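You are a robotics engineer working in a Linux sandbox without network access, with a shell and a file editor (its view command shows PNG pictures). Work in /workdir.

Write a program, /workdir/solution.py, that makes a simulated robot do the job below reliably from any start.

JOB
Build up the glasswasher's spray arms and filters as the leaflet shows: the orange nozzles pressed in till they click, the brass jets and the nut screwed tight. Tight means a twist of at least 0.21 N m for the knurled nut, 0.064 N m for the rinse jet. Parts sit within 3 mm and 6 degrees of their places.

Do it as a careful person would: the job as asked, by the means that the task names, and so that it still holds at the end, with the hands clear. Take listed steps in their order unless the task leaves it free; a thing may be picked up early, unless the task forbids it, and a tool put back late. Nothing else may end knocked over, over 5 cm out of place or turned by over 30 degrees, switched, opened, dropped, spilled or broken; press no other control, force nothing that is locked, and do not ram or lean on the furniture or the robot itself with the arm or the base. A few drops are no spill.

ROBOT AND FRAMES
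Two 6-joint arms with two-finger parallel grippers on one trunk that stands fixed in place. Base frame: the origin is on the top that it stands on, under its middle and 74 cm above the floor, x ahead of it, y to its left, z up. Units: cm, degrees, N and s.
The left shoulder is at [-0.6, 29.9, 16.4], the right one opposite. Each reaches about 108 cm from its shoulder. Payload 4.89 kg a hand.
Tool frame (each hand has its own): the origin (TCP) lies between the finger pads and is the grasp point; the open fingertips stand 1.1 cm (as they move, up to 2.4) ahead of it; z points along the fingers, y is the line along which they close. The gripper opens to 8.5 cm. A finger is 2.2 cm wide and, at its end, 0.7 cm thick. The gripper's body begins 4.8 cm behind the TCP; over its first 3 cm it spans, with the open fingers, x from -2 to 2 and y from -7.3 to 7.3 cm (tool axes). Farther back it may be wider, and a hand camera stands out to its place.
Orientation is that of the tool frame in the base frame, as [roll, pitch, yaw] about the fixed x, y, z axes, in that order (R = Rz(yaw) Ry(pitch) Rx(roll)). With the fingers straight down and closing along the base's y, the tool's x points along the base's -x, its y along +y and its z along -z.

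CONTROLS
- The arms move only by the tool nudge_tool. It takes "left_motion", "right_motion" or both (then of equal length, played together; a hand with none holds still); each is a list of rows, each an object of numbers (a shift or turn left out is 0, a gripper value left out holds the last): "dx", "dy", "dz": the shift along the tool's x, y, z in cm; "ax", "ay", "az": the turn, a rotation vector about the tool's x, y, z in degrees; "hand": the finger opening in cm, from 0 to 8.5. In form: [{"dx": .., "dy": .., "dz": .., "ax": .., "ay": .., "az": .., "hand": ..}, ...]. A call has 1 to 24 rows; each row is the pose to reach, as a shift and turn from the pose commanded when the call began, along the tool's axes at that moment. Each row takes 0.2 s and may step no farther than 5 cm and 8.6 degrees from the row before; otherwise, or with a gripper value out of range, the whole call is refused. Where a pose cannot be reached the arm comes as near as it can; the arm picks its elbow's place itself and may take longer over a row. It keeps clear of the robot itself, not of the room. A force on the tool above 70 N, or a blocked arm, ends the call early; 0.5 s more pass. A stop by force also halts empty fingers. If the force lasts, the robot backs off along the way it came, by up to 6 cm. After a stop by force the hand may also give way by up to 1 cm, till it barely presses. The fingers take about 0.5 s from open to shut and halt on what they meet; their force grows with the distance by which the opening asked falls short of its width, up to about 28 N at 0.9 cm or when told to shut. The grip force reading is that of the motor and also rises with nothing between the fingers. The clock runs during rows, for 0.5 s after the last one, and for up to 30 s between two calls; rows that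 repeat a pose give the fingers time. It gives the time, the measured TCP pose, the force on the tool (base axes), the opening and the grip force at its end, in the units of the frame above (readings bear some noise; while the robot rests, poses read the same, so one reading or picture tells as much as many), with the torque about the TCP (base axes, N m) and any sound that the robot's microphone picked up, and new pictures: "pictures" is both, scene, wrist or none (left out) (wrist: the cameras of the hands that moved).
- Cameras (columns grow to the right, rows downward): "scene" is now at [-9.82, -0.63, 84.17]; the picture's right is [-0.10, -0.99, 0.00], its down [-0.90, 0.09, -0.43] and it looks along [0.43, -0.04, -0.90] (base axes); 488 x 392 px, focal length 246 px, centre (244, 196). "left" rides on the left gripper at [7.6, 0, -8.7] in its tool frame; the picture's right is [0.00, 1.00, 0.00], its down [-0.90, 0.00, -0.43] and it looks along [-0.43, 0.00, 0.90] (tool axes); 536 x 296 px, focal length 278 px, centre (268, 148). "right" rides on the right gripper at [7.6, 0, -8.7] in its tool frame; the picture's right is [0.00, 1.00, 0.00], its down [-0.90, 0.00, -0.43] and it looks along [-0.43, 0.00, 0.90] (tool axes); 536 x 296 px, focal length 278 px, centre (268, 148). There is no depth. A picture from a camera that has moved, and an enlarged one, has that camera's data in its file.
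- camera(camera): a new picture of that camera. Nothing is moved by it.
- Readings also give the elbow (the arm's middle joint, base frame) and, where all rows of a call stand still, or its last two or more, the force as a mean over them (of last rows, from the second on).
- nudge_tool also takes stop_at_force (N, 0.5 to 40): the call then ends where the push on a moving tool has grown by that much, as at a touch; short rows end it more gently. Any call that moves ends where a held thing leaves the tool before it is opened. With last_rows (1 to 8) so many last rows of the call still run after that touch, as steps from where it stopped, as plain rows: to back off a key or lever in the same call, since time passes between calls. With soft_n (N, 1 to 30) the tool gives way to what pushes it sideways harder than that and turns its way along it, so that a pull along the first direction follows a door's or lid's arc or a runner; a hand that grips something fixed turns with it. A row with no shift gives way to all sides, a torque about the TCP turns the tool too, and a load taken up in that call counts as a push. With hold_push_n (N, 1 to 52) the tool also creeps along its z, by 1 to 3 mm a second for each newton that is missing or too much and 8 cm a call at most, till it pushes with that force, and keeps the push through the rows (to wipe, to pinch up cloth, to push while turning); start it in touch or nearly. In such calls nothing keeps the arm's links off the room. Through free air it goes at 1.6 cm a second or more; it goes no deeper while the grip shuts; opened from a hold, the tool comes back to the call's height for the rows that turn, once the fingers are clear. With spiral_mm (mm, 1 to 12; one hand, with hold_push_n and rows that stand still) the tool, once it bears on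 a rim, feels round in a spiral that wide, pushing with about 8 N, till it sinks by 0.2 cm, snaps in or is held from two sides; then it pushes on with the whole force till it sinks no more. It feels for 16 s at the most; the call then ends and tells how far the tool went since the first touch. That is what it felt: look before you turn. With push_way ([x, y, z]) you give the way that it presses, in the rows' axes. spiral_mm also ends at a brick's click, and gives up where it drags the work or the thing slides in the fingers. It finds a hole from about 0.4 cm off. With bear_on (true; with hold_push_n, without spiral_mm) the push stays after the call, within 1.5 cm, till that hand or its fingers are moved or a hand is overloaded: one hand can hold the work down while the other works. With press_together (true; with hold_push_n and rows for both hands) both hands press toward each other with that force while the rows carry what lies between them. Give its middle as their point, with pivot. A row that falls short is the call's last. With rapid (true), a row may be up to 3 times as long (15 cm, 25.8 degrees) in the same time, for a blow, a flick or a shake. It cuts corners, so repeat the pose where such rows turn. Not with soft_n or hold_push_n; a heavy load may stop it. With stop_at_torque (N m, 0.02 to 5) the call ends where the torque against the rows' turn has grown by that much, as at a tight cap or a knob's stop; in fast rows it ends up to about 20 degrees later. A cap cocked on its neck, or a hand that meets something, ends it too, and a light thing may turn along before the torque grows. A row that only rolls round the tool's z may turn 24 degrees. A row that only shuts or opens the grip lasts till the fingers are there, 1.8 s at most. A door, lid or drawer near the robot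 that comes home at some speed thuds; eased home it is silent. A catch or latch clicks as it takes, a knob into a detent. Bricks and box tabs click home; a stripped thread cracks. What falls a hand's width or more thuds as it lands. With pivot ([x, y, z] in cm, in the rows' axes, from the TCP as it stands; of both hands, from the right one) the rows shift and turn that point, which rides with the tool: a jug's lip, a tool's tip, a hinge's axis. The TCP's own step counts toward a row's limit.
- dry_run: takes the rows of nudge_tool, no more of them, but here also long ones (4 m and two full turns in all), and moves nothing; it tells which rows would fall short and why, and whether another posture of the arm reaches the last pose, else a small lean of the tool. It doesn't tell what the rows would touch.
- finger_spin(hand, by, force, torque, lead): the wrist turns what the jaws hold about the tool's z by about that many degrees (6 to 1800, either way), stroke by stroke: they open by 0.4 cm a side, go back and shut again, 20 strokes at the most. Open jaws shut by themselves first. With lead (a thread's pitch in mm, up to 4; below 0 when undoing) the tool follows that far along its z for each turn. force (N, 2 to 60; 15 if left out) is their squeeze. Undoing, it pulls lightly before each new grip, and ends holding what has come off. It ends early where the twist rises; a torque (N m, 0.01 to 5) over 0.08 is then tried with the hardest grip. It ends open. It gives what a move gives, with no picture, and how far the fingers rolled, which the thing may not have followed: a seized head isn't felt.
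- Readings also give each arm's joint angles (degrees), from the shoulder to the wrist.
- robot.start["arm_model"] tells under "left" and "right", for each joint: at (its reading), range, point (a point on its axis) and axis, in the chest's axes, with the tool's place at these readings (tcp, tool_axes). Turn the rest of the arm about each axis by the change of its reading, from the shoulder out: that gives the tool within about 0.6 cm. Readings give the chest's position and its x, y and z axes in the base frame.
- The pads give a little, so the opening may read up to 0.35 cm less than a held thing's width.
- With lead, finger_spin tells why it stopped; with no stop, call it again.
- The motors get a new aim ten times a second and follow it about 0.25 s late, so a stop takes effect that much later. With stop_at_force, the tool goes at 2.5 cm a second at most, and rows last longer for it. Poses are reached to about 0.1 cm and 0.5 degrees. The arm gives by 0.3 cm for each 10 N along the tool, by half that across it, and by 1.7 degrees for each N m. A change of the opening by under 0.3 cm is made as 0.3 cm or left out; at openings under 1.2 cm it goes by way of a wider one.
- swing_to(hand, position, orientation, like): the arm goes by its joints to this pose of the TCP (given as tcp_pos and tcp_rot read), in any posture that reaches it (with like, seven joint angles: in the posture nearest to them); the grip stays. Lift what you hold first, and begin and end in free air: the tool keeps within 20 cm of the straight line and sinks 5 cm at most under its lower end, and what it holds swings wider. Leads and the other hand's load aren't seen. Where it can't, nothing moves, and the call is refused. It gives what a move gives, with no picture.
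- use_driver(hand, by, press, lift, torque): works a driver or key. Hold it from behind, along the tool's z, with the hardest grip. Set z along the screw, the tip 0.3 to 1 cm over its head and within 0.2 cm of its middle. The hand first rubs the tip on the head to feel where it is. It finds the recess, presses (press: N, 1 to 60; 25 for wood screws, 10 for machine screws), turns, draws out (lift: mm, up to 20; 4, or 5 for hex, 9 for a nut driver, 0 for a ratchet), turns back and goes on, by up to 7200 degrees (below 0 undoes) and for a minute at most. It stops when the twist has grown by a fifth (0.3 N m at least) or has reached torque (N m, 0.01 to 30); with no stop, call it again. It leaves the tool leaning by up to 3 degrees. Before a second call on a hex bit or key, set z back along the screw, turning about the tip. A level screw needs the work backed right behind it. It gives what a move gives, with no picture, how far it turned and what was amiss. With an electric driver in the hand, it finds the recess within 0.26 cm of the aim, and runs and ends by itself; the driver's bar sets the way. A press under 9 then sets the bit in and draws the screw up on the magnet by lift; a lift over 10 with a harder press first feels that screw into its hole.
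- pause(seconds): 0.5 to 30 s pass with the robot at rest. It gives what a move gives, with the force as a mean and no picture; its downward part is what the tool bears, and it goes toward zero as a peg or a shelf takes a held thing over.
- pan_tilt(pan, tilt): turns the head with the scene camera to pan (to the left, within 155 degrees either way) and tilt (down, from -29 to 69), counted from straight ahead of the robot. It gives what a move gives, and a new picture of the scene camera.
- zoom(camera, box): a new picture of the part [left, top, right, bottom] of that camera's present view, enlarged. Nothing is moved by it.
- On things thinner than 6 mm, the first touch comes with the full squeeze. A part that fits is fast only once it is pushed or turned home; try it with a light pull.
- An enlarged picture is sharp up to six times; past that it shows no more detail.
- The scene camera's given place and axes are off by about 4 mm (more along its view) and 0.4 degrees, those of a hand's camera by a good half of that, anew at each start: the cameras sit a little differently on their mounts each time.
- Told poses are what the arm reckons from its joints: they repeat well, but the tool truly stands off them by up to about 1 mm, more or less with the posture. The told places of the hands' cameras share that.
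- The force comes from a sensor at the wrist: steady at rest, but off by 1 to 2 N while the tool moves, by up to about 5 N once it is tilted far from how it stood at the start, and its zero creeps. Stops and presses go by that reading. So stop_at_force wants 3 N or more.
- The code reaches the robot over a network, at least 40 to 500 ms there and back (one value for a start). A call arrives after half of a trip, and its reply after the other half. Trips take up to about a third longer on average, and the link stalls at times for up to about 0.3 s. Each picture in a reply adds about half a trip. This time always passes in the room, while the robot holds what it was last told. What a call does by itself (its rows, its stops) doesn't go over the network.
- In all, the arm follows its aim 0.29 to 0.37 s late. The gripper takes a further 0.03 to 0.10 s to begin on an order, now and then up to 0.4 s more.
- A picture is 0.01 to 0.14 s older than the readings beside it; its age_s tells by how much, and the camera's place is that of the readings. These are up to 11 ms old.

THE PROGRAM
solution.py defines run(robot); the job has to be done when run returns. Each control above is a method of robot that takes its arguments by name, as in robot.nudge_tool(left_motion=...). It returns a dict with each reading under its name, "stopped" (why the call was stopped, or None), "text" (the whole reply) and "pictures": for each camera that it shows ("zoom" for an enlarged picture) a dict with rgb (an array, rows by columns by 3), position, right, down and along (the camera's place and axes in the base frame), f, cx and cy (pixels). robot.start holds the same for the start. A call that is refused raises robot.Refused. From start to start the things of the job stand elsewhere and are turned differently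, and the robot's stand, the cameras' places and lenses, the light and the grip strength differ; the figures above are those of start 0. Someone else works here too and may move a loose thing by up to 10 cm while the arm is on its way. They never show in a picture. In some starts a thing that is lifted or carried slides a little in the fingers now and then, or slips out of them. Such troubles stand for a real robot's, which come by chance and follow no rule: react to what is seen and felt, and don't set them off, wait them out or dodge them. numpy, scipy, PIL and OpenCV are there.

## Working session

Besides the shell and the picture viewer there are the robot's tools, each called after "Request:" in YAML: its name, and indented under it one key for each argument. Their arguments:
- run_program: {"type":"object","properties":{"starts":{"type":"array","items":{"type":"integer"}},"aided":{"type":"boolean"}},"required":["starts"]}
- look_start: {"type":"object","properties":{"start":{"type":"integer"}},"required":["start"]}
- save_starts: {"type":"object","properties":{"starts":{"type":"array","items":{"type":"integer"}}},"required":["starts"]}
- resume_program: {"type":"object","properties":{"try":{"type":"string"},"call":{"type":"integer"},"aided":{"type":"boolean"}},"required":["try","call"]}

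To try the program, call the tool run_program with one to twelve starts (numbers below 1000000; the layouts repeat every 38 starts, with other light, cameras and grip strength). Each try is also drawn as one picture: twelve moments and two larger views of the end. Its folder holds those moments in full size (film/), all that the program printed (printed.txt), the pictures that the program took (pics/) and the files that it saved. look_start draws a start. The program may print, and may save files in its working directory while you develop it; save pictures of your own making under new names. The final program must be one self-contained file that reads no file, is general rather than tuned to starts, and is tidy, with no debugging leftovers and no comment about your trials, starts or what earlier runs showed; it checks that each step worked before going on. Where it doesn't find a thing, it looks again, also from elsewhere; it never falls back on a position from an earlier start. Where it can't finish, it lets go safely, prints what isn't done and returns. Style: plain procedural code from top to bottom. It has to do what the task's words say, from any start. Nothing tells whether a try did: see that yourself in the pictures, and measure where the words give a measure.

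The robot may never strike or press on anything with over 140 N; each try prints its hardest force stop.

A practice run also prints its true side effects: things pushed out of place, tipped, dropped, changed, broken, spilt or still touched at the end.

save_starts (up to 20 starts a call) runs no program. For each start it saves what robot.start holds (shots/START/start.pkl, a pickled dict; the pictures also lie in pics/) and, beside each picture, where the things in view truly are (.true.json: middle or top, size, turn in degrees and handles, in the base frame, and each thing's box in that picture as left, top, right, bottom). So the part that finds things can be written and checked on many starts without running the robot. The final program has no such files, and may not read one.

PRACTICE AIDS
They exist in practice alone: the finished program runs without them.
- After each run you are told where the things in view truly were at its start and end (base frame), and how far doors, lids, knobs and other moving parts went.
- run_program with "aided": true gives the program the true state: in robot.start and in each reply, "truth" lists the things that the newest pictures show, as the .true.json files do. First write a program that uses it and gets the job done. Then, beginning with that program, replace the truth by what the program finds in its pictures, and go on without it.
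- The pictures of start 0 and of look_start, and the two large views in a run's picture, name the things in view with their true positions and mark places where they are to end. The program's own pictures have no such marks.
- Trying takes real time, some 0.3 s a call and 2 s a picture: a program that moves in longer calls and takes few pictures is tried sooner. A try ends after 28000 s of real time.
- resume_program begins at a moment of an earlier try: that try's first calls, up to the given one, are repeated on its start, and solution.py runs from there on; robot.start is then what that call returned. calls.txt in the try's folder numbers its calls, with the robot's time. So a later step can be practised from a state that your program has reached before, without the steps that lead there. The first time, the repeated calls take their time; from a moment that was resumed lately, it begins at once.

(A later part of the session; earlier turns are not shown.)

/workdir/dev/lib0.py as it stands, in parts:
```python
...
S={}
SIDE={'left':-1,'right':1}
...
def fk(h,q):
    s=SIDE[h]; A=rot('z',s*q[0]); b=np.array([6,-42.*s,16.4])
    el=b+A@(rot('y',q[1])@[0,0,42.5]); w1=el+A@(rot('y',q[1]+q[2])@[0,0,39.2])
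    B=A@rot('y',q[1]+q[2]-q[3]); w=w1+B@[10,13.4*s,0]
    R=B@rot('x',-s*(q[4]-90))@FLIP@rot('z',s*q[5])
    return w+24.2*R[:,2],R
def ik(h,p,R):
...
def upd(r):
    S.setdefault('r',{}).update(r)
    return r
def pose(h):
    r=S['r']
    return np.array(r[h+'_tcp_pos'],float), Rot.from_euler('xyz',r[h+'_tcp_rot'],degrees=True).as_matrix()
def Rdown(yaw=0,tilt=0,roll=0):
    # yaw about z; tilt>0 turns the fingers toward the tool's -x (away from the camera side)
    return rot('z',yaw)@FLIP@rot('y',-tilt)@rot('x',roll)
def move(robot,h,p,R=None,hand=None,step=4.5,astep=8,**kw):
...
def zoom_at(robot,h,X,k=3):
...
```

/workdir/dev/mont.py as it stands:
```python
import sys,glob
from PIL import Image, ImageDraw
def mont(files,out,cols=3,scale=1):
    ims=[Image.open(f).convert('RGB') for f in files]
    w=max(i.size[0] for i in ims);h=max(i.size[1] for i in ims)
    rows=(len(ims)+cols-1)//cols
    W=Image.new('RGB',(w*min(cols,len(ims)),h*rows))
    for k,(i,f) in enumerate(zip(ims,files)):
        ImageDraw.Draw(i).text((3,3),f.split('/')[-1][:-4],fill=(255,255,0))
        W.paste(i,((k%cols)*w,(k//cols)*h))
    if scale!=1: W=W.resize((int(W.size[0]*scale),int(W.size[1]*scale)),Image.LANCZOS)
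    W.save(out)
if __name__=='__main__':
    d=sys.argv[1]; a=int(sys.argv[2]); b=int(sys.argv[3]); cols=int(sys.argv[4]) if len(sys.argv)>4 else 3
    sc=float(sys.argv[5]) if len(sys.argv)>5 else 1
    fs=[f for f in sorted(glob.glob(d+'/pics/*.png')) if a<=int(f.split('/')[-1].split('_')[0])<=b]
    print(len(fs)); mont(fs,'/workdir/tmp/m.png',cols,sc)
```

View /workdir/tmp/m.png

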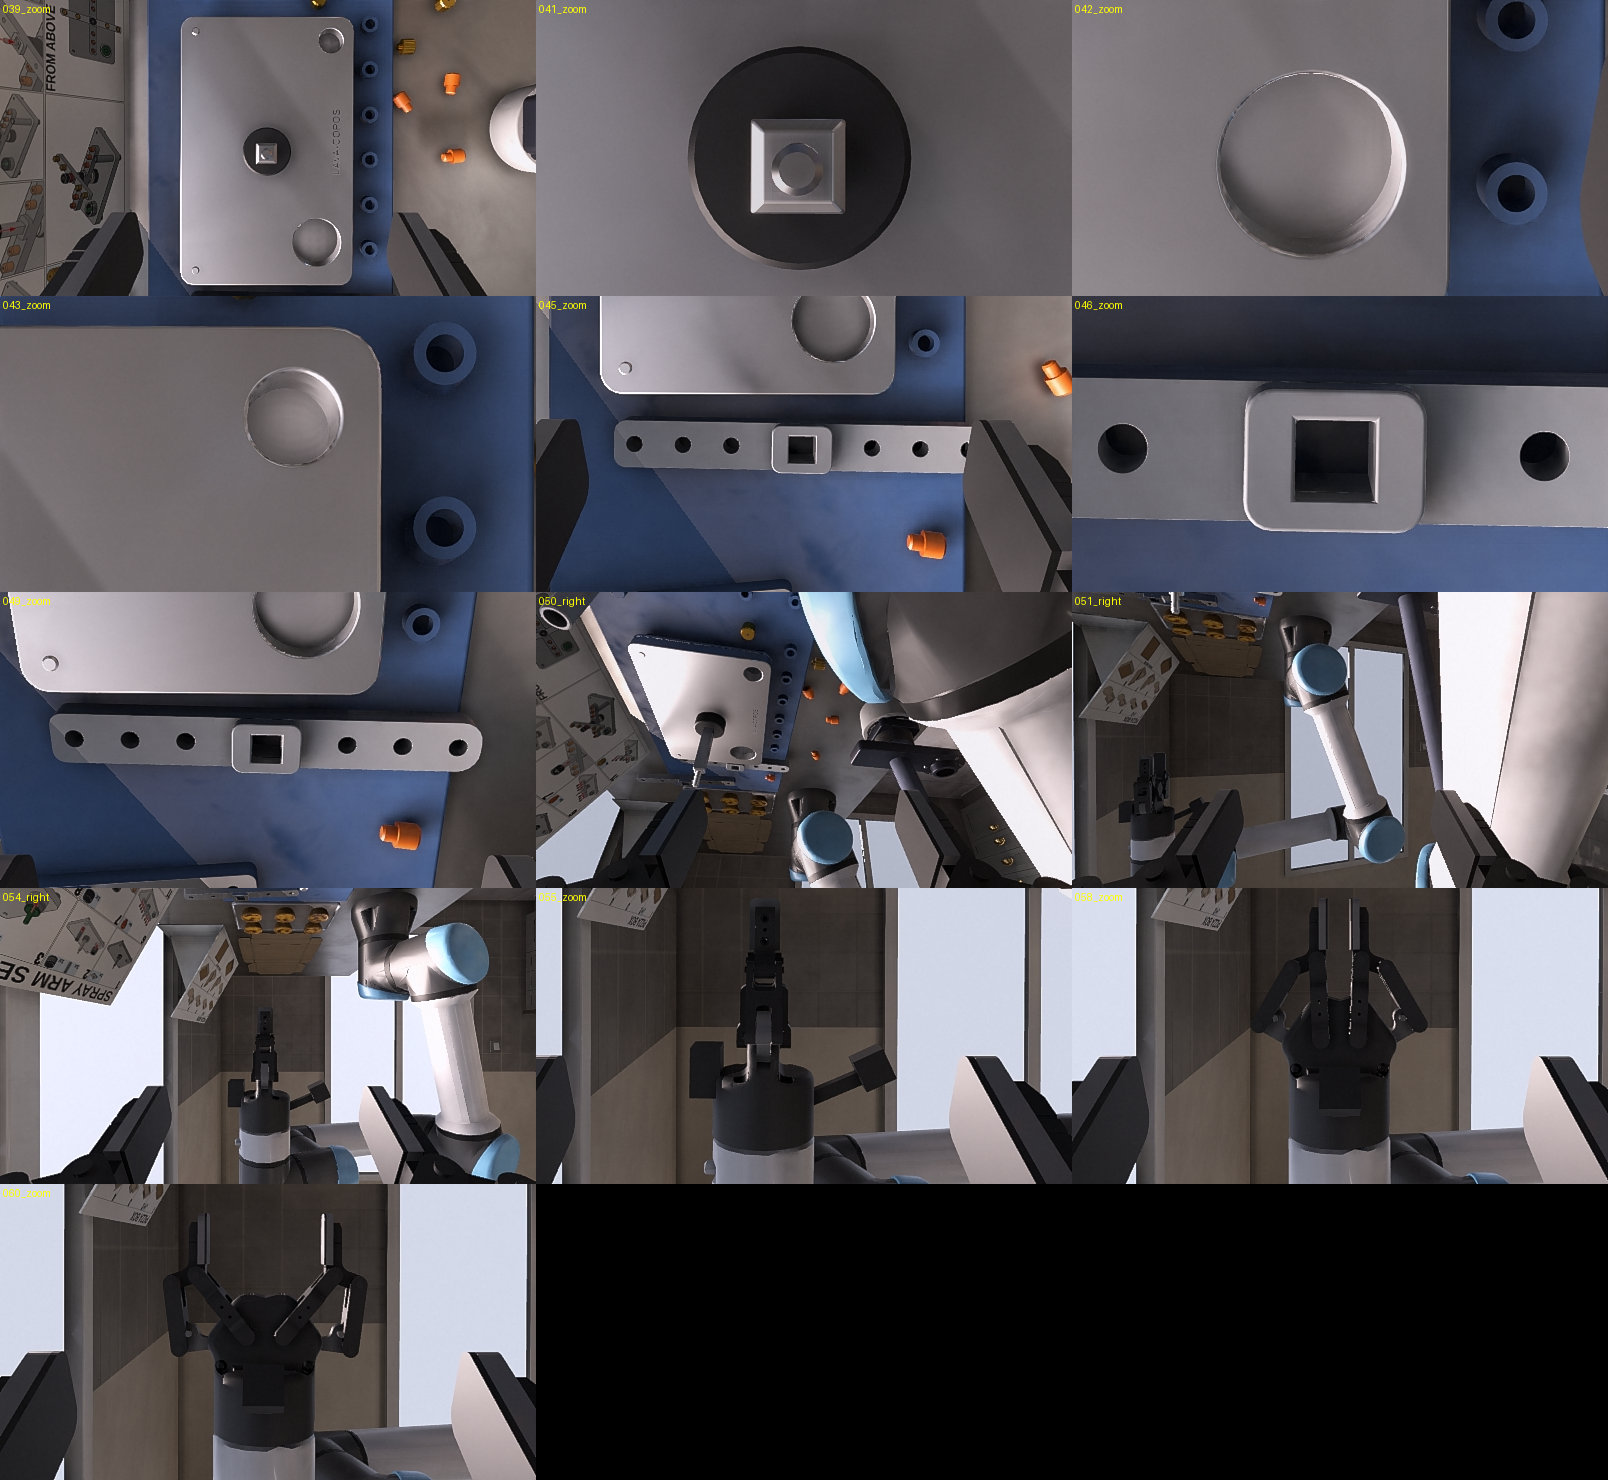

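```bash
cd /workdir; cat > dev/meas.py <<'E'
import json,glob,numpy as np
from PIL import Image
def load(run,n,cam=None):
    f=[f for f in sorted(glob.glob('/workdir/runs/%s/pics/%03d_*.png'%(run,n))) if cam is None or cam in f][0]
    d=json.load(open(f[:-4]+'.json')); d['rgb']=np.array(Image.open(f).convert('RGB'))
    for k in ('position','right','down','along'): d[k]=np.array(d[k],float)
    return d
def ray(p,u,v): return p['along']+p['right']*(u-p['cx'])/p['f']+p['down']*(v-p['cy'])/p['f']
def bp(p,u,v,z,ax=2):
    r=ray(p,u,v); return np.round(p['position']+r*(z-p['position'][ax])/r[ax],2)
def tri(*obs):
    A=np.zeros((3,3));b=np.zeros(3)
    for p,u,v in obs:
        r=ray(p,u,v);r/=np.linalg.norm(r);M=np.eye(3)-np.outer(r,r);A+=M;b+=M@p['position']
    return np.round(np.linalg.solve(A,b),2)
E
cat > tmp/m1.py <<'E'
exec(open('dev/meas.py').read())
R='006_start0'
P={n:load(R,n) for n in (33,34,36,39,41,42,43,45,46,49,50,55,58,60)}
print('rivet',tri((P[39],195,270),(P[45],625-536,368-296),(P[49],50,663-592),(P[33],705-536,1058-888)))
for z in (3.6,3.8,4,4.2):
    print(z,bp(P[39],181,150,z),bp(P[39],353,150,z),bp(P[39],268,17,z),bp(P[39],268,284,z))
z=4.2
print('big',bp(P[42],1217-1072,163,z),bp(P[42],1406-1072,163,z),bp(P[42],1311-1072,70,z))
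print('small',bp(P[43],245,416-296,z),bp(P[43],344,416-296,z),bp(P[43],294,367-296,z))
print('spindle top',tri((P[41],797-536,168),(P[34],1332-1072,1172-888)))
print('square top',tri((P[41],763-536,131),(P[34],1290-1072,1042-888)),tri((P[41],751-536,119),(P[34],1285-1072,1020-888)),tri((P[41],845-536,119),(P[34],1381-1072,1020-888)))
print('hub',bp(P[36],218,1350-1184,30.9*0+1.75,1),bp(P[36],305,1350-1184,1.75,1),bp(P[41],688-536,157,6),bp(P[41],911-536,157,6))
print('arm',[bp(P[49],u,v-592,2.8) for u,v in((74,739),(130,740),(186,741),(347,745),(402,746),(458,748))])
print('arm hole',tri((P[49],186,741-592),(P[46],1122-1072,448-296)),bp(P[46],1098-1072,448-296,2.8),bp(P[46],1147-1072,448-296,2.8))
print('sq',[bp(P[46],u-1072,v-296,3.6) for u,v in((1291,416),(1379,418),(1296,421),(1373,422),(1244,460),(1426,460),(1335,389),(1335,532))])
print('grip side',[bp(P[55],u-536,v-888,15,1)-[35,15,30] for u,v in((751,899),(779,899),(745,958),(785,958),(738,1040),(791,1040),(690,1043),(690,1098),(722,1043),(714,1120),(813,1120),(878,1043),(896,1072),(866,1092),(848,1060),(813,1088),(813,1108),(706,1168))])
print('grip front',[bp(P[58],u-1072,v-888,15,1)-[35,15,30] for u,v in((1318,899),(1327,899),(1350,899),(1360,899),(1310,915),(1369,915),(1308,950),(1290,965),(1388,965),(1252,1020),(1427,1020),(1340,998),(1283,1045),(1396,1045),(1289,1120))])
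print('grip open',[bp(P[60],u,v-1184,15,1)-[35,15,30] for u,v in((200,1214),(210,1214),(321,1214),(190,1228),(341,1228),(163,1283),(367,1283),(171,1350),(360,1350),(265,1295))])
E
python3 tmp/m1.py
```

```text
rivet [38.43 15.21  4.74]
3.6 [40.13  2.79  3.6 ] [21.9   2.83  3.6 ] [ 30.88 -11.24   3.6 ] [30.95 17.06  3.6 ]
3.8 [40.08  2.78  3.8 ] [21.95  2.82  3.8 ] [ 30.88 -11.17   3.8 ] [30.95 16.99  3.8 ]
4 [40.03  2.78  4.  ] [21.99  2.82  4.  ] [ 30.88 -11.1    4.  ] [30.95 16.91  4.  ]
4.2 [39.99  2.78  4.2 ] [22.04  2.82  4.2 ] [ 30.88 -11.03   4.2 ] [30.95 16.83  4.2 ]
big [28.42 12.44  4.2 ] [23.27 12.46  4.2 ] [25.86  9.92  4.2 ]
small [25.66 -8.59  4.2 ] [22.98 -8.59  4.2 ] [24.33 -9.91  4.2 ]
spindle top [31.01  2.87 16.63]
square top [31.64  2.31 14.68] [31.78  2.12 14.38] [30.23  2.12 14.38]
hub [31.82  1.75  7.06] [30.21  1.75  7.05] [33.42  2.91  6.  ] [28.61  2.92  6.  ]
arm [array([38.41, 20.32,  2.8 ]), array([35.3 , 20.37,  2.8 ]), array([32.2 , 20.41,  2.8 ]), array([23.26, 20.61,  2.8 ]), array([20.2 , 20.65,  2.8 ]), array([17.08, 20.76,  2.8 ])]
arm hole [32.17 20.29  3.04] [32.71 20.35  2.8 ] [31.67 20.35  2.8 ]
sq [array([28.63, 19.51,  3.6 ]), array([26.81, 19.55,  3.6 ]), array([28.53, 19.61,  3.6 ]), array([26.94, 19.63,  3.6 ]), array([29.6 , 20.41,  3.6 ]), array([25.84, 20.42,  3.6 ]), array([27.72, 18.95,  3.6 ]), array([27.73, 21.91,  3.6 ])]
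grip side [array([ 1.11,  0.  , -2.13]), array([-0.96,  0.  , -2.13]), array([1.55, 0.  , 2.23]), array([-1.41,  0.  ,  2.23]), array([2.06, 0.  , 8.3 ]), array([-1.86,  0.  ,  8.3 ]), array([5.61, 0.  , 8.53]), array([ 5.61,  0.  , 12.61]), array([3.24, 0.  , 8.53]), array([ 3.83,  0.  , 14.24]), array([-3.51,  0.  , 14.24]), array([-8.31,  0.  ,  8.52]), array([-9.65,  0.  , 10.67]), array([-7.43,  0.  , 12.15]), array([-6.09,  0.  ,  9.78]), array([-3.5 ,  0.  , 11.86]), array([-3.5 ,  0.  , 13.34]), array([ 4.42,  0.  , 17.81])]
grip front [array([ 1.63,  0.  , -2.16]), array([ 0.97,  0.  , -2.16]), array([-0.73,  0.  , -2.16]), array([-1.47,  0.  , -2.17]), array([ 2.22,  0.  , -0.98]), array([-2.14,  0.  , -0.98]), array([2.37, 0.  , 1.61]), array([3.7 , 0.  , 2.72]), array([-3.55,  0.  ,  2.71]), array([6.51, 0.  , 6.79]), array([-6.45,  0.  ,  6.78]), array([0.  , 0.  , 5.16]), array([4.21, 0.  , 8.64]), array([-4.15,  0.  ,  8.63]), array([ 3.76,  0.  , 14.21])]
grip open [array([ 5.03,  0.  , -0.71]), array([ 4.29,  0.  , -0.71]), array([-3.91,  0.  , -0.73]), array([5.77, 0.  , 0.32]), array([-5.39,  0.  ,  0.31]), array([7.77, 0.  , 4.39]), array([-7.33,  0.  ,  4.37]), array([7.17, 0.  , 9.36]), array([-6.82,  0.  ,  9.34]), array([0.22, 0.  , 5.27])]
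```

```bash
cd /workdir; cat > tmp/m2.py <<'E'
exec(open('dev/meas.py').read())
R='006_start0'
P={n:load(R,n) for n in (39,50,51)}
Z=load('002_start0',6);Z7=load('002_start0',7); Sc=load('002_start0',0,'scene')
print('bracket',tri((Z,411,351),(P[39],523,152)),tri((Z,469,347),(P[39],523,100)), tri((Z,411,351),(P[50],851-536,757-592)))
print('base',bp(P[39],490,130,0),bp(P[39],505,165,0),bp(P[39],505,92,0))
print('back of bracket',[bp(P[50],u-536,v-592,0,1) for u,v in((853,742),(851,757),(955,750),(950,780),(893,760),(905,785),(862,705),(868,740),(920,740))])
print('pole',[bp(P[51],u-1072,v-592,0,1) for u,v in((1400,595),(1420,595),(1437,790),(1443,790))])
print('pole sc',[bp(Sc,u,v,0,0) for u,v in((230,290),(249,290),(223,390),(272,390))])
E
python3 tmp/m2.py
cat > dev/t3.py <<'E'
def dry(robot,h,p,R):
    p0,R0=pose(h)
    a=R0.T@(np.array(p)-p0); b=Rot.from_matrix(R0.T@R).as_rotvec(degrees=True)
    row=dict(dx=a[0],dy=a[1],dz=a[2],ax=b[0],ay=b[1],az=b[2])
    r=robot.dry_run(**{h+'_motion':[{k:float(v) for k,v in row.items()}]})
    return r
def run(robot):
    upd(robot.start)
    move(robot,'left',[50,0,38],Rdown(0))
    move(robot,'left',[40,40,40],Rdown(0))
    move(robot,'right',[30,-20,30],Rdown(90))
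    move(robot,'right',[18,-22,20],Rdown(110,40),pictures='wrist')
    move(robot,'right',[18,-22,30],Rdown(110,10),pictures='wrist')
    move(robot,'right',[20,-10,20],Rdown(90))
    for p,y in (([9.6,3.2,2.6],90),([9.6,3.2,2.6],180),([9.6,3.2,2.6],0),([8,0,2.6],180),([7,0,2.6],180),([15.3,-27,3],90),([19.6,-36.6,4],90)):
        r=dry(robot,'right',p,Rdown(y))
        print(p,y,{k:v for k,v in r.items() if k!='text'},r['text'])
E
cat dev/lib0.py dev/t3.py > solution.py
```

```text
bracket [7.56 2.6  8.82] [ 7.4  -2.42  8.53] [7.35 2.2  9.78]
base [5.15 0.6  0.  ] [3.39 4.67 0.  ] [ 3.43 -3.8   0.  ]
back of bracket [array([7.58, 0.  , 8.26]), array([ 8.21,  0.  , 11.18]), array([-10.93,   0.  ,   7.78]), array([-8.01,  0.  , 13.79]), array([ 1.16,  0.  , 11.01]), array([ 0.05,  0.  , 15.32]), array([ 4.99,  0.  , -0.18]), array([4.91, 0.  , 7.55]), array([-4.72,  0.  ,  6.4 ])]
pole [array([ 1.49,  0.  , 11.  ]), array([-2.  ,  0.  , 10.39]), array([-5.26,  0.  , 40.13]), array([-6.42,  0.  , 40.21])]
pole sc [array([  0.  ,   4.26, -25.46]), array([  0.  ,  -3.91, -35.12]), array([  0.  ,  -4.78, 130.07]), array([  0.  ,   2.31, 126.87])]
```

Request:
run_program:
  starts: [0]
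  aided: true

```text
start 0: the program ran to its end; ended at 17 s after 13 calls; force stops 0; side effects: none; picture: runs/007_start0/film.png
truly, at the start (base frame, cm): sump plate middle [30.9, 2.5, 8.9], turned -90.0 degrees; overflow pipe middle [41.7, -17.8, 5.7], turned -95.0 degrees; bearing ring middle [27.7, -29.2, 1.7], turned -12.0 degrees; wash arm middle [27.6, 20.1, 2.4], turned 179.0 degrees; spacer sleeve middle [37.0, -37.4, 1.1], turned -79.0 degrees; rinse arm middle [40.1, 31.5, 2.2], turned 5.0 degrees; thrust washer middle [53.2, -29.4, 0.5], turned 111.0 degrees; knurled nut middle [16.9, -18.7, 2.2], turned 53.0 degrees; wash nozzle middle [19.4, 26.7, 2.0], turned 1.0 degrees; spray arm leaflet middle [56.4, 1.0, 13.3], turned -90.0 degrees; blue parts board middle [30.5, 1.0, 1.4], turned -90.0 degrees
truly, at the end (base frame, cm): sump plate middle [30.9, 2.5, 8.9], turned -90.0 degrees; filter cup middle [19.6, -36.6, 2.6], turned 87.0 degrees; fine sieve middle [26.0, -40.0, 2.1], turned 5.0 degrees; overflow pipe middle [41.7, -17.8, 5.7], turned -95.0 degrees; bearing ring middle [27.7, -29.2, 1.7], turned -12.0 degrees; wash arm middle [27.6, 20.1, 2.4], turned 179.0 degrees; rinse arm middle [40.1, 31.5, 2.2], turned 5.0 degrees; thrust washer middle [53.2, -29.4, 0.5], turned 111.0 degrees; knurled nut middle [16.9, -18.7, 2.2], turned 53.0 degrees; wash nozzle middle [15.3, -3.0, 0.8], turned 36.0 degrees; wash nozzle middle [9.6, 3.2, 0.8], turned 7.0 degrees; wash nozzle middle [9.7, -5.1, 0.8], turned 81.0 degrees; wash nozzle middle [10.2, 15.8, 0.8], turned -56.0 degrees; rinse jet middle [25.2, -14.1, 2.2], turned 141.0 degrees; rinse jet middle [15.1, -9.3, 0.9], turned -88.0 degrees; rinse jet middle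 [10.7, -14.3, 1.0], turned -169.0 degrees
 degrees; no clear posture reaches the last pose from here; it does with the tool turned by [-21.0, 21.0, 0.0] degrees about the base axes)", 'truth': [{'name': 'sump plate', 'centre': [30.9, 2.5, 8.9], 'size': [28.0, 18.0, 15.4], 'yaw': -90.0, 'tilt': 0, 'foot_top_z': [1.2, 16.6]}, {'name': 'overflow pipe', 'centre': [41.7, -17.8, 5.7], 'size': [2.4, 2.3, 9.0], 'yaw': -95.0, 'tilt': 0, 'foot_top_z': [1.2, 10.2]}, {'name': 'bearing ring', 'centre': [27.7, -29.2, 1.7], 'size': [4.2, 4.2, 1.0], 'yaw': -12.0, 'tilt': 0, 'foot_top_z': [1.2, 2.2]}, {'name': 'wash arm', 'centre': [27.6, 20.1, 2.4], 'size': [24.0, 3.0, 2.4], 'yaw': 179.0, 'tilt': 0, 'foot_top_z': [1.2, 3.6]}, {'name': 'spacer sleeve', 'centre': [37.0, -37.4, 1.1], 'size': [3.3, 3.3, 2.2], 'yaw': -79.0, 'tilt': 0, 'foot_top_z': [0.0, 2.2]}, {'name': 'rinse arm', 'centre': [40.1, 31.5, 2.2], 'size': [24.0, 2.4, 2.0], 'yaw': 5.0, 'tilt': 0, 'foot_top_z': [1.2, 3.2]}, {'name': 'thrust washer', 'centre': [53.2, -29.4, 0.5], 'size': [2.8, 2.8, 1.0], 'yaw': 111.0, 'tilt': 0, 'foot_top_z': [0.0, 1.0]}, {'name': 'knurled nut', 'centre': [16.9, -18.7, 2.2], 'size': [3.2, 3.2, 1.9], 'yaw': 53.0, 'tilt': 0, 'foot_top_z': [1.2, 3.1]}, {'name': 'wash nozzle', 'centre': [15.3, -3.0, 0.8], 'size': [1.6, 1.6, 2.3], 'yaw': 36.0, 'tilt': 90, 'foot_top_z': [-0.3, 1.9]}, {'name': 'wash nozzle', 'centre': [19.4, 26.7, 2.0], 'size': [1.6, 1.6, 2.3], 'yaw': 1.0, 'tilt': 90, 'foot_top_z': [1.2, 2.8]}, {'name': 'wash nozzle', 'centre': [9.6, 3.2, 0.8], 'size': [1.6, 1.6, 2.3], 'yaw': 7.0, 'tilt': 90, 'foot_top_z': [0.0, 1.6]}, {'name': 'wash nozzle', 'centre': [9.7, -5.1, 0.8], 'size': [1.6, 1.6, 2.3], 'yaw': 81.0, 'tilt': 90, 'foot_top_z': [0.0, 1.6]}, {'name': 'wash nozzle', 'centre': [10.2,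 15.8, 0.8], 'size': [1.6, 1.6, 2.3], 'yaw': -56.0, 'tilt': 90, 'foot_top_z': [0.0, 1.6]}, {'name': 'wash nozzle', 'centre': [15.3, -27.0, 1.2], 'size': [1.6, 1.6, 2.3], 'yaw': 67.0, 'tilt': 180, 'foot_top_z': [0.0, 2.3]}, {'name': 'rinse jet', 'centre': [22.3, -23.5, 2.2], 'size': [1.8, 1.8, 1.9], 'yaw': -136.0, 'tilt': 0, 'foot_top_z': [1.2, 3.1]}, {'name': 'rinse jet', 'centre': [25.2, -14.1, 2.2], 'size': [1.8, 1.8, 1.9], 'yaw': 141.0, 'tilt': 0, 'foot_top_z': [1.2, 3.1]}], 'pictures': {}} right hand would fall short: row 1 (row 1: the arm would meet the robot's body; short by 12.5 cm and 0.0 degrees; no clear posture reaches the last pose from here; it does with the tool turned by [-21.0, 21.0, 0.0] degrees about the base axes)
```

```bash
cd /workdir; python3 dev/mont.py runs/007_start0 1 99 2 1.3; grep -v ^move runs/007_start0/printed.txt | sed 's/{.*}//' | cut -c1-300
```

```text
2
[9.6, 3.2, 2.6] 90  right hand would fall short: row 1 (row 1: the arm would meet the robot's body; short by 3.0 cm and 0.0 degrees; no clear posture reaches the last pose from here)
[9.6, 3.2, 2.6] 180  every row is in reach
[9.6, 3.2, 2.6] 0  right hand would fall short: row 1 (row 1: the arm would meet the robot's body; short by 1.7 cm and 6.0 degrees; another posture of the arm reaches the last pose)
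[8, 0, 2.6] 180  every row is in reach
[7, 0, 2.6] 180  every row is in reach
[15.3, -27, 3] 90  right hand would fall short: row 1 (row 1: the arm would meet the robot's body; short by 5.0 cm and 0.0 degrees; no clear posture reaches the last pose from here; it does with the tool turned by [-11.0, -11.0, 0.0] degrees about the base axes)
[19.6, -36.6, 4] 90  right hand would fall short: row 1 (row 1: the arm would meet the robot's body; short by 12.5 cm and 0.0 degrees; no clear posture reaches the last pose from here; it does with the tool turned by [-21.0, 21.0, 0.0] degrees about the base axes)
```

View /workdir/tmp/m.png

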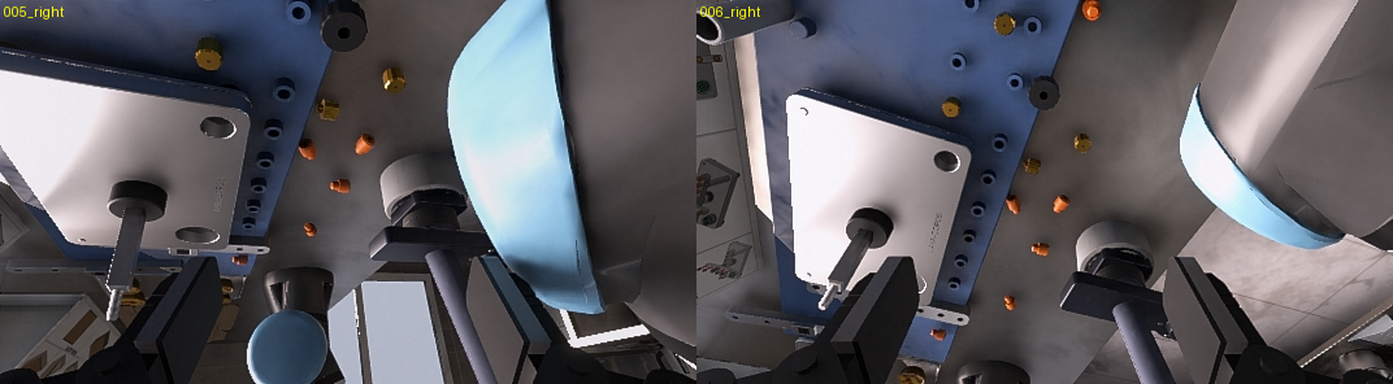

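```bash
cd /workdir
cat > dev/t4.py <<'E'
import json
def swing(robot,h,q):
    p,R=fk(h,q)
    r=upd(robot.swing_to(hand=h,position=[float(v) for v in p],orientation=[float(v) for v in Rot.from_matrix(R).as_euler('xyz',degrees=True)],like=[float(v) for v in np.insert(q,2,0)]))
    print('swing',h,np.round(p,1),r['stopped'],r[h+'_joint angles'],r['clock'])
def proj(pic,X):
    v=np.array(X)-np.array(pic['position'])
    return pic['cx']+pic['f']*(v@pic['right'])/(v@pic['along']),pic['cy']+pic['f']*(v@pic['down'])/(v@pic['along'])
def run(robot):
    upd(robot.start); T={}
    def note(r):
        for t in r.get('truth',[]): T[(t['name'],tuple(t['centre']))]=t
        return r
    for h in SIDE:
        p,R=pose(h); move(robot,h,[p[0],p[1],45],R)
    for h in SIDE: swing(robot,h,np.array([40,-35,70,35,90,40.]))
    pic=note(robot.camera(camera='scene'))['pictures']['scene']
    for X in ([17,-33,0],[15,-11,0],[15,11,0],[17,33,0],[36,-33,0],[34,-11,0],[34,11,0],[38,30,0],[53,-33,0]):
        u,v=proj(pic,X); a,b=244/6,196/6
        note(robot.zoom(camera='scene',box=[u-a,v-b,u+a,v+b]))
    swing(robot,'right',ik('right',[30,-10,35],Rdown(0)))
    move(robot,'right',[24,0,24],Rdown(90))
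    note(zoom_at(robot,'right',[10,0,0],2))
    json.dump(list(T.values()),open('truth.json','w'))
E
cat dev/lib0.py dev/t4.py > solution.py
```

```text
(no output)
```

Request:
run_program:
  starts: [0]
  aided: true

```text
start 0: the program ran to its end; ended at 30 s after 17 calls; force stops 0; side effects: none; picture: runs/008_start0/film.png
truly, at the start (base frame, cm): sump plate middle [30.9, 2.5, 8.9], turned -90.0 degrees; overflow pipe middle [41.7, -17.8, 5.7], turned -95.0 degrees; bearing ring middle [27.7, -29.2, 1.7], turned -12.0 degrees; wash arm middle [27.6, 20.1, 2.4], turned 179.0 degrees; spacer sleeve middle [37.0, -37.4, 1.1], turned -79.0 degrees; rinse arm middle [40.1, 31.5, 2.2], turned 5.0 degrees; thrust washer middle [53.2, -29.4, 0.5], turned 111.0 degrees; knurled nut middle [16.9, -18.7, 2.2], turned 53.0 degrees; wash nozzle middle [19.4, 26.7, 2.0], turned 1.0 degrees; spray arm leaflet middle [56.4, 1.0, 13.3], turned -90.0 degrees; blue parts board middle [30.5, 1.0, 1.4], turned -90.0 degrees
truly, at the end (base frame, cm): sump plate middle [30.9, 2.5, 8.9], turned -90.0 degrees; filter cup middle [19.6, -36.6, 2.6], turned 87.0 degrees; fine sieve middle [26.0, -40.0, 2.1], turned 5.0 degrees; bearing ring middle [27.7, -29.2, 1.7], turned -12.0 degrees; wash arm middle [27.6, 20.1, 2.4], turned 179.0 degrees; spacer sleeve middle [37.0, -37.4, 1.1], turned -79.0 degrees; rinse arm middle [40.1, 31.5, 2.2], turned 5.0 degrees; thrust washer middle [53.2, -29.4, 0.5], turned 111.0 degrees; knurled nut middle [16.9, -18.7, 2.2], turned 53.0 degrees; wash nozzle middle [15.3, -3.0, 0.8], turned 36.0 degrees; wash nozzle middle [19.4, 26.7, 2.0], turned 1.0 degrees; wash nozzle middle [9.6, 3.2, 0.8], turned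 7.0 degrees; wash nozzle middle [9.7, -5.1, 0.8], turned 81.0 degrees; wash nozzle middle [10.2, 15.8, 0.8], turned -56.0 degrees; rinse jet middle [15.1, -9.3, 0.9], turned -88.0 degrees; blue parts board middle [30.5, 1.0, 1.4], turned -90.0 degrees
move left [56.11 -0.71 45.  ] err [-0.05 -0.01 -0.03] [-0.1 -0.1 -0. ] None [28.7, 24.8, 0.0, 44.1, 69.1, 90.0, 28.8] [28.7 24.9 43.8 68.8 90.  28.7] t 1.4
move right [ 55.06 -49.26  45.  ] err [-0.04  0.   -0.01] [-0.  -0.1  0. ] None [-24.1, -0.2, 0.0, 75.0, 74.9, 90.0, -24.1] [-24.1  -0.1  74.9  74.8  90.  -24.1] t 3.1
swing left [ 3.6 26.5 59.1] None [40.3, -34.9, 0.0, 70.0, 35.3, 90.0, 40.3] 6.3
swing right [  3.6 -26.5  59.1] None [40.4, -15.3, 0.0, 63.8, 228.5, -90.1, -139.6] 15.5
swing right [ 30. -10.  35.] None [33.5, -15.6, 0.0, 102.8, 87.1, 89.8, 33.6] 26.1
move right [24.  0. 24.] err [-0.02 -0.03 -0.05] [ 0.  -0.3  0.2] None [49.8, -5.6, 0.0, 111.2, 105.9, 90.2, -40.4] [ 49.7  -5.5 111.1 105.5  90.  -40.3] t 29.6
```

```bash
cd /workdir; python3 dev/mont.py runs/008_start0 1 99 4 0.8
```

```text
11
```

View /workdir/tmp/m.png

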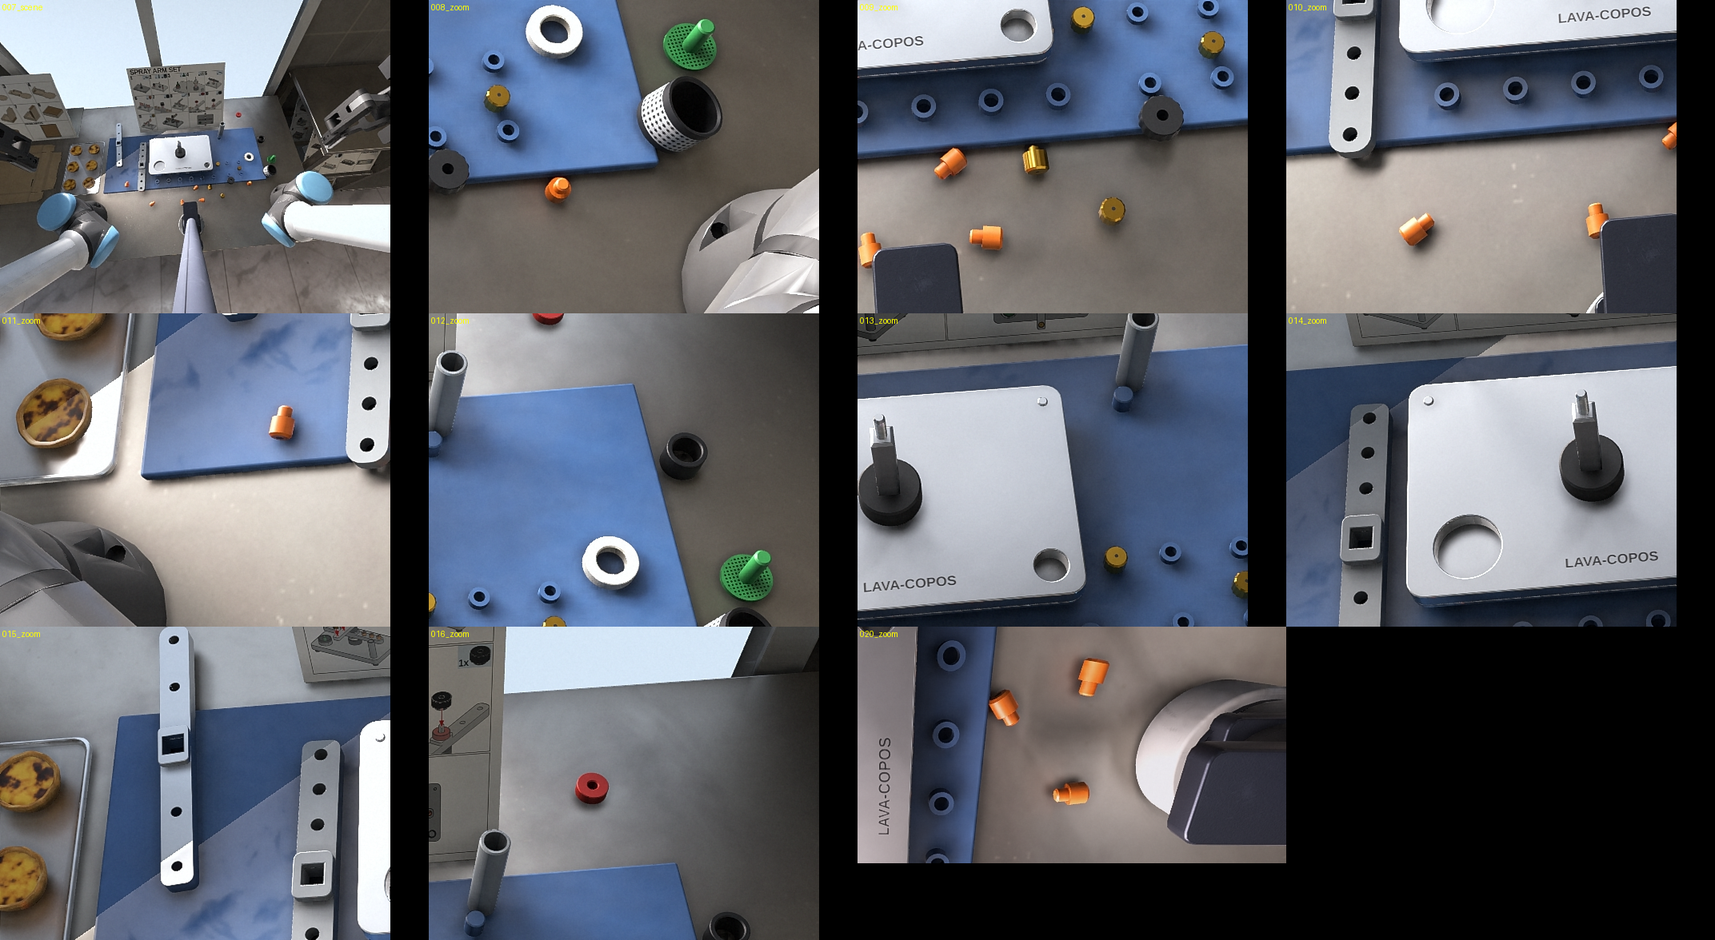

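```bash
cd /workdir; cat >> dev/lib0.py <<'E'
def swing(robot,h,qb):
    qa=np.delete(S['r'][h+'_joint angles'],2); n=1
    while True:
        P=[fk(h,qa+(qb-qa)*t) for t in np.linspace(0,1,n+1)]
        if max(max(np.linalg.norm(a[0]-b[0])/4.5,Rot.from_matrix(a[1].T@b[1]).magnitude()*57.3/8) for a,b in zip(P,P[1:]))<=1: break
        n+=1
    P=P[1:]
    while P:
        p0,R0=pose(h); rows=[]
        for a,B in P[:20]:
            a=R0.T@(a-p0); b=Rot.from_matrix(R0.T@B).as_rotvec(degrees=True)
            rows.append({k:float(v) for k,v in zip(('dx','dy','dz','ax','ay','az'),[*a,*b])})
        P=P[20:]
        r=upd(robot.nudge_tool(**{h+'_motion':rows}))
        if r['stopped']: break
    print('swing',h,r['stopped'],r[h+'_joint angles'],r['clock'])
E
python3 - <<'E'
s=open('dev/t4.py').read()
a=s.index('def swing');b=s.index('def proj')
s=s[:a]+s[b:]
s=s.replace("""    for X in ([17,-33,0],[15,-11,0],[15,11,0],[17,33,0],[36,-33,0],[34,-11,0],[34,11,0],[38,30,0],[53,-33,0]):
        u,v=proj(pic,X); a,b=244/6,196/6
""","""    for X in ([17,-33,0],[15,-11,0],[15,11,0],[17,33,0],[36,-35,0],[34,-12,0],[34,11,0],[39,30,0],[54,-33,0]):
        u,v=proj(pic,X); a,b=244/6,196/6
""")
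open('dev/t4.py','w').write(s)
E
cat dev/lib0.py dev/t4.py > solution.py
```

```text
(no output)
```

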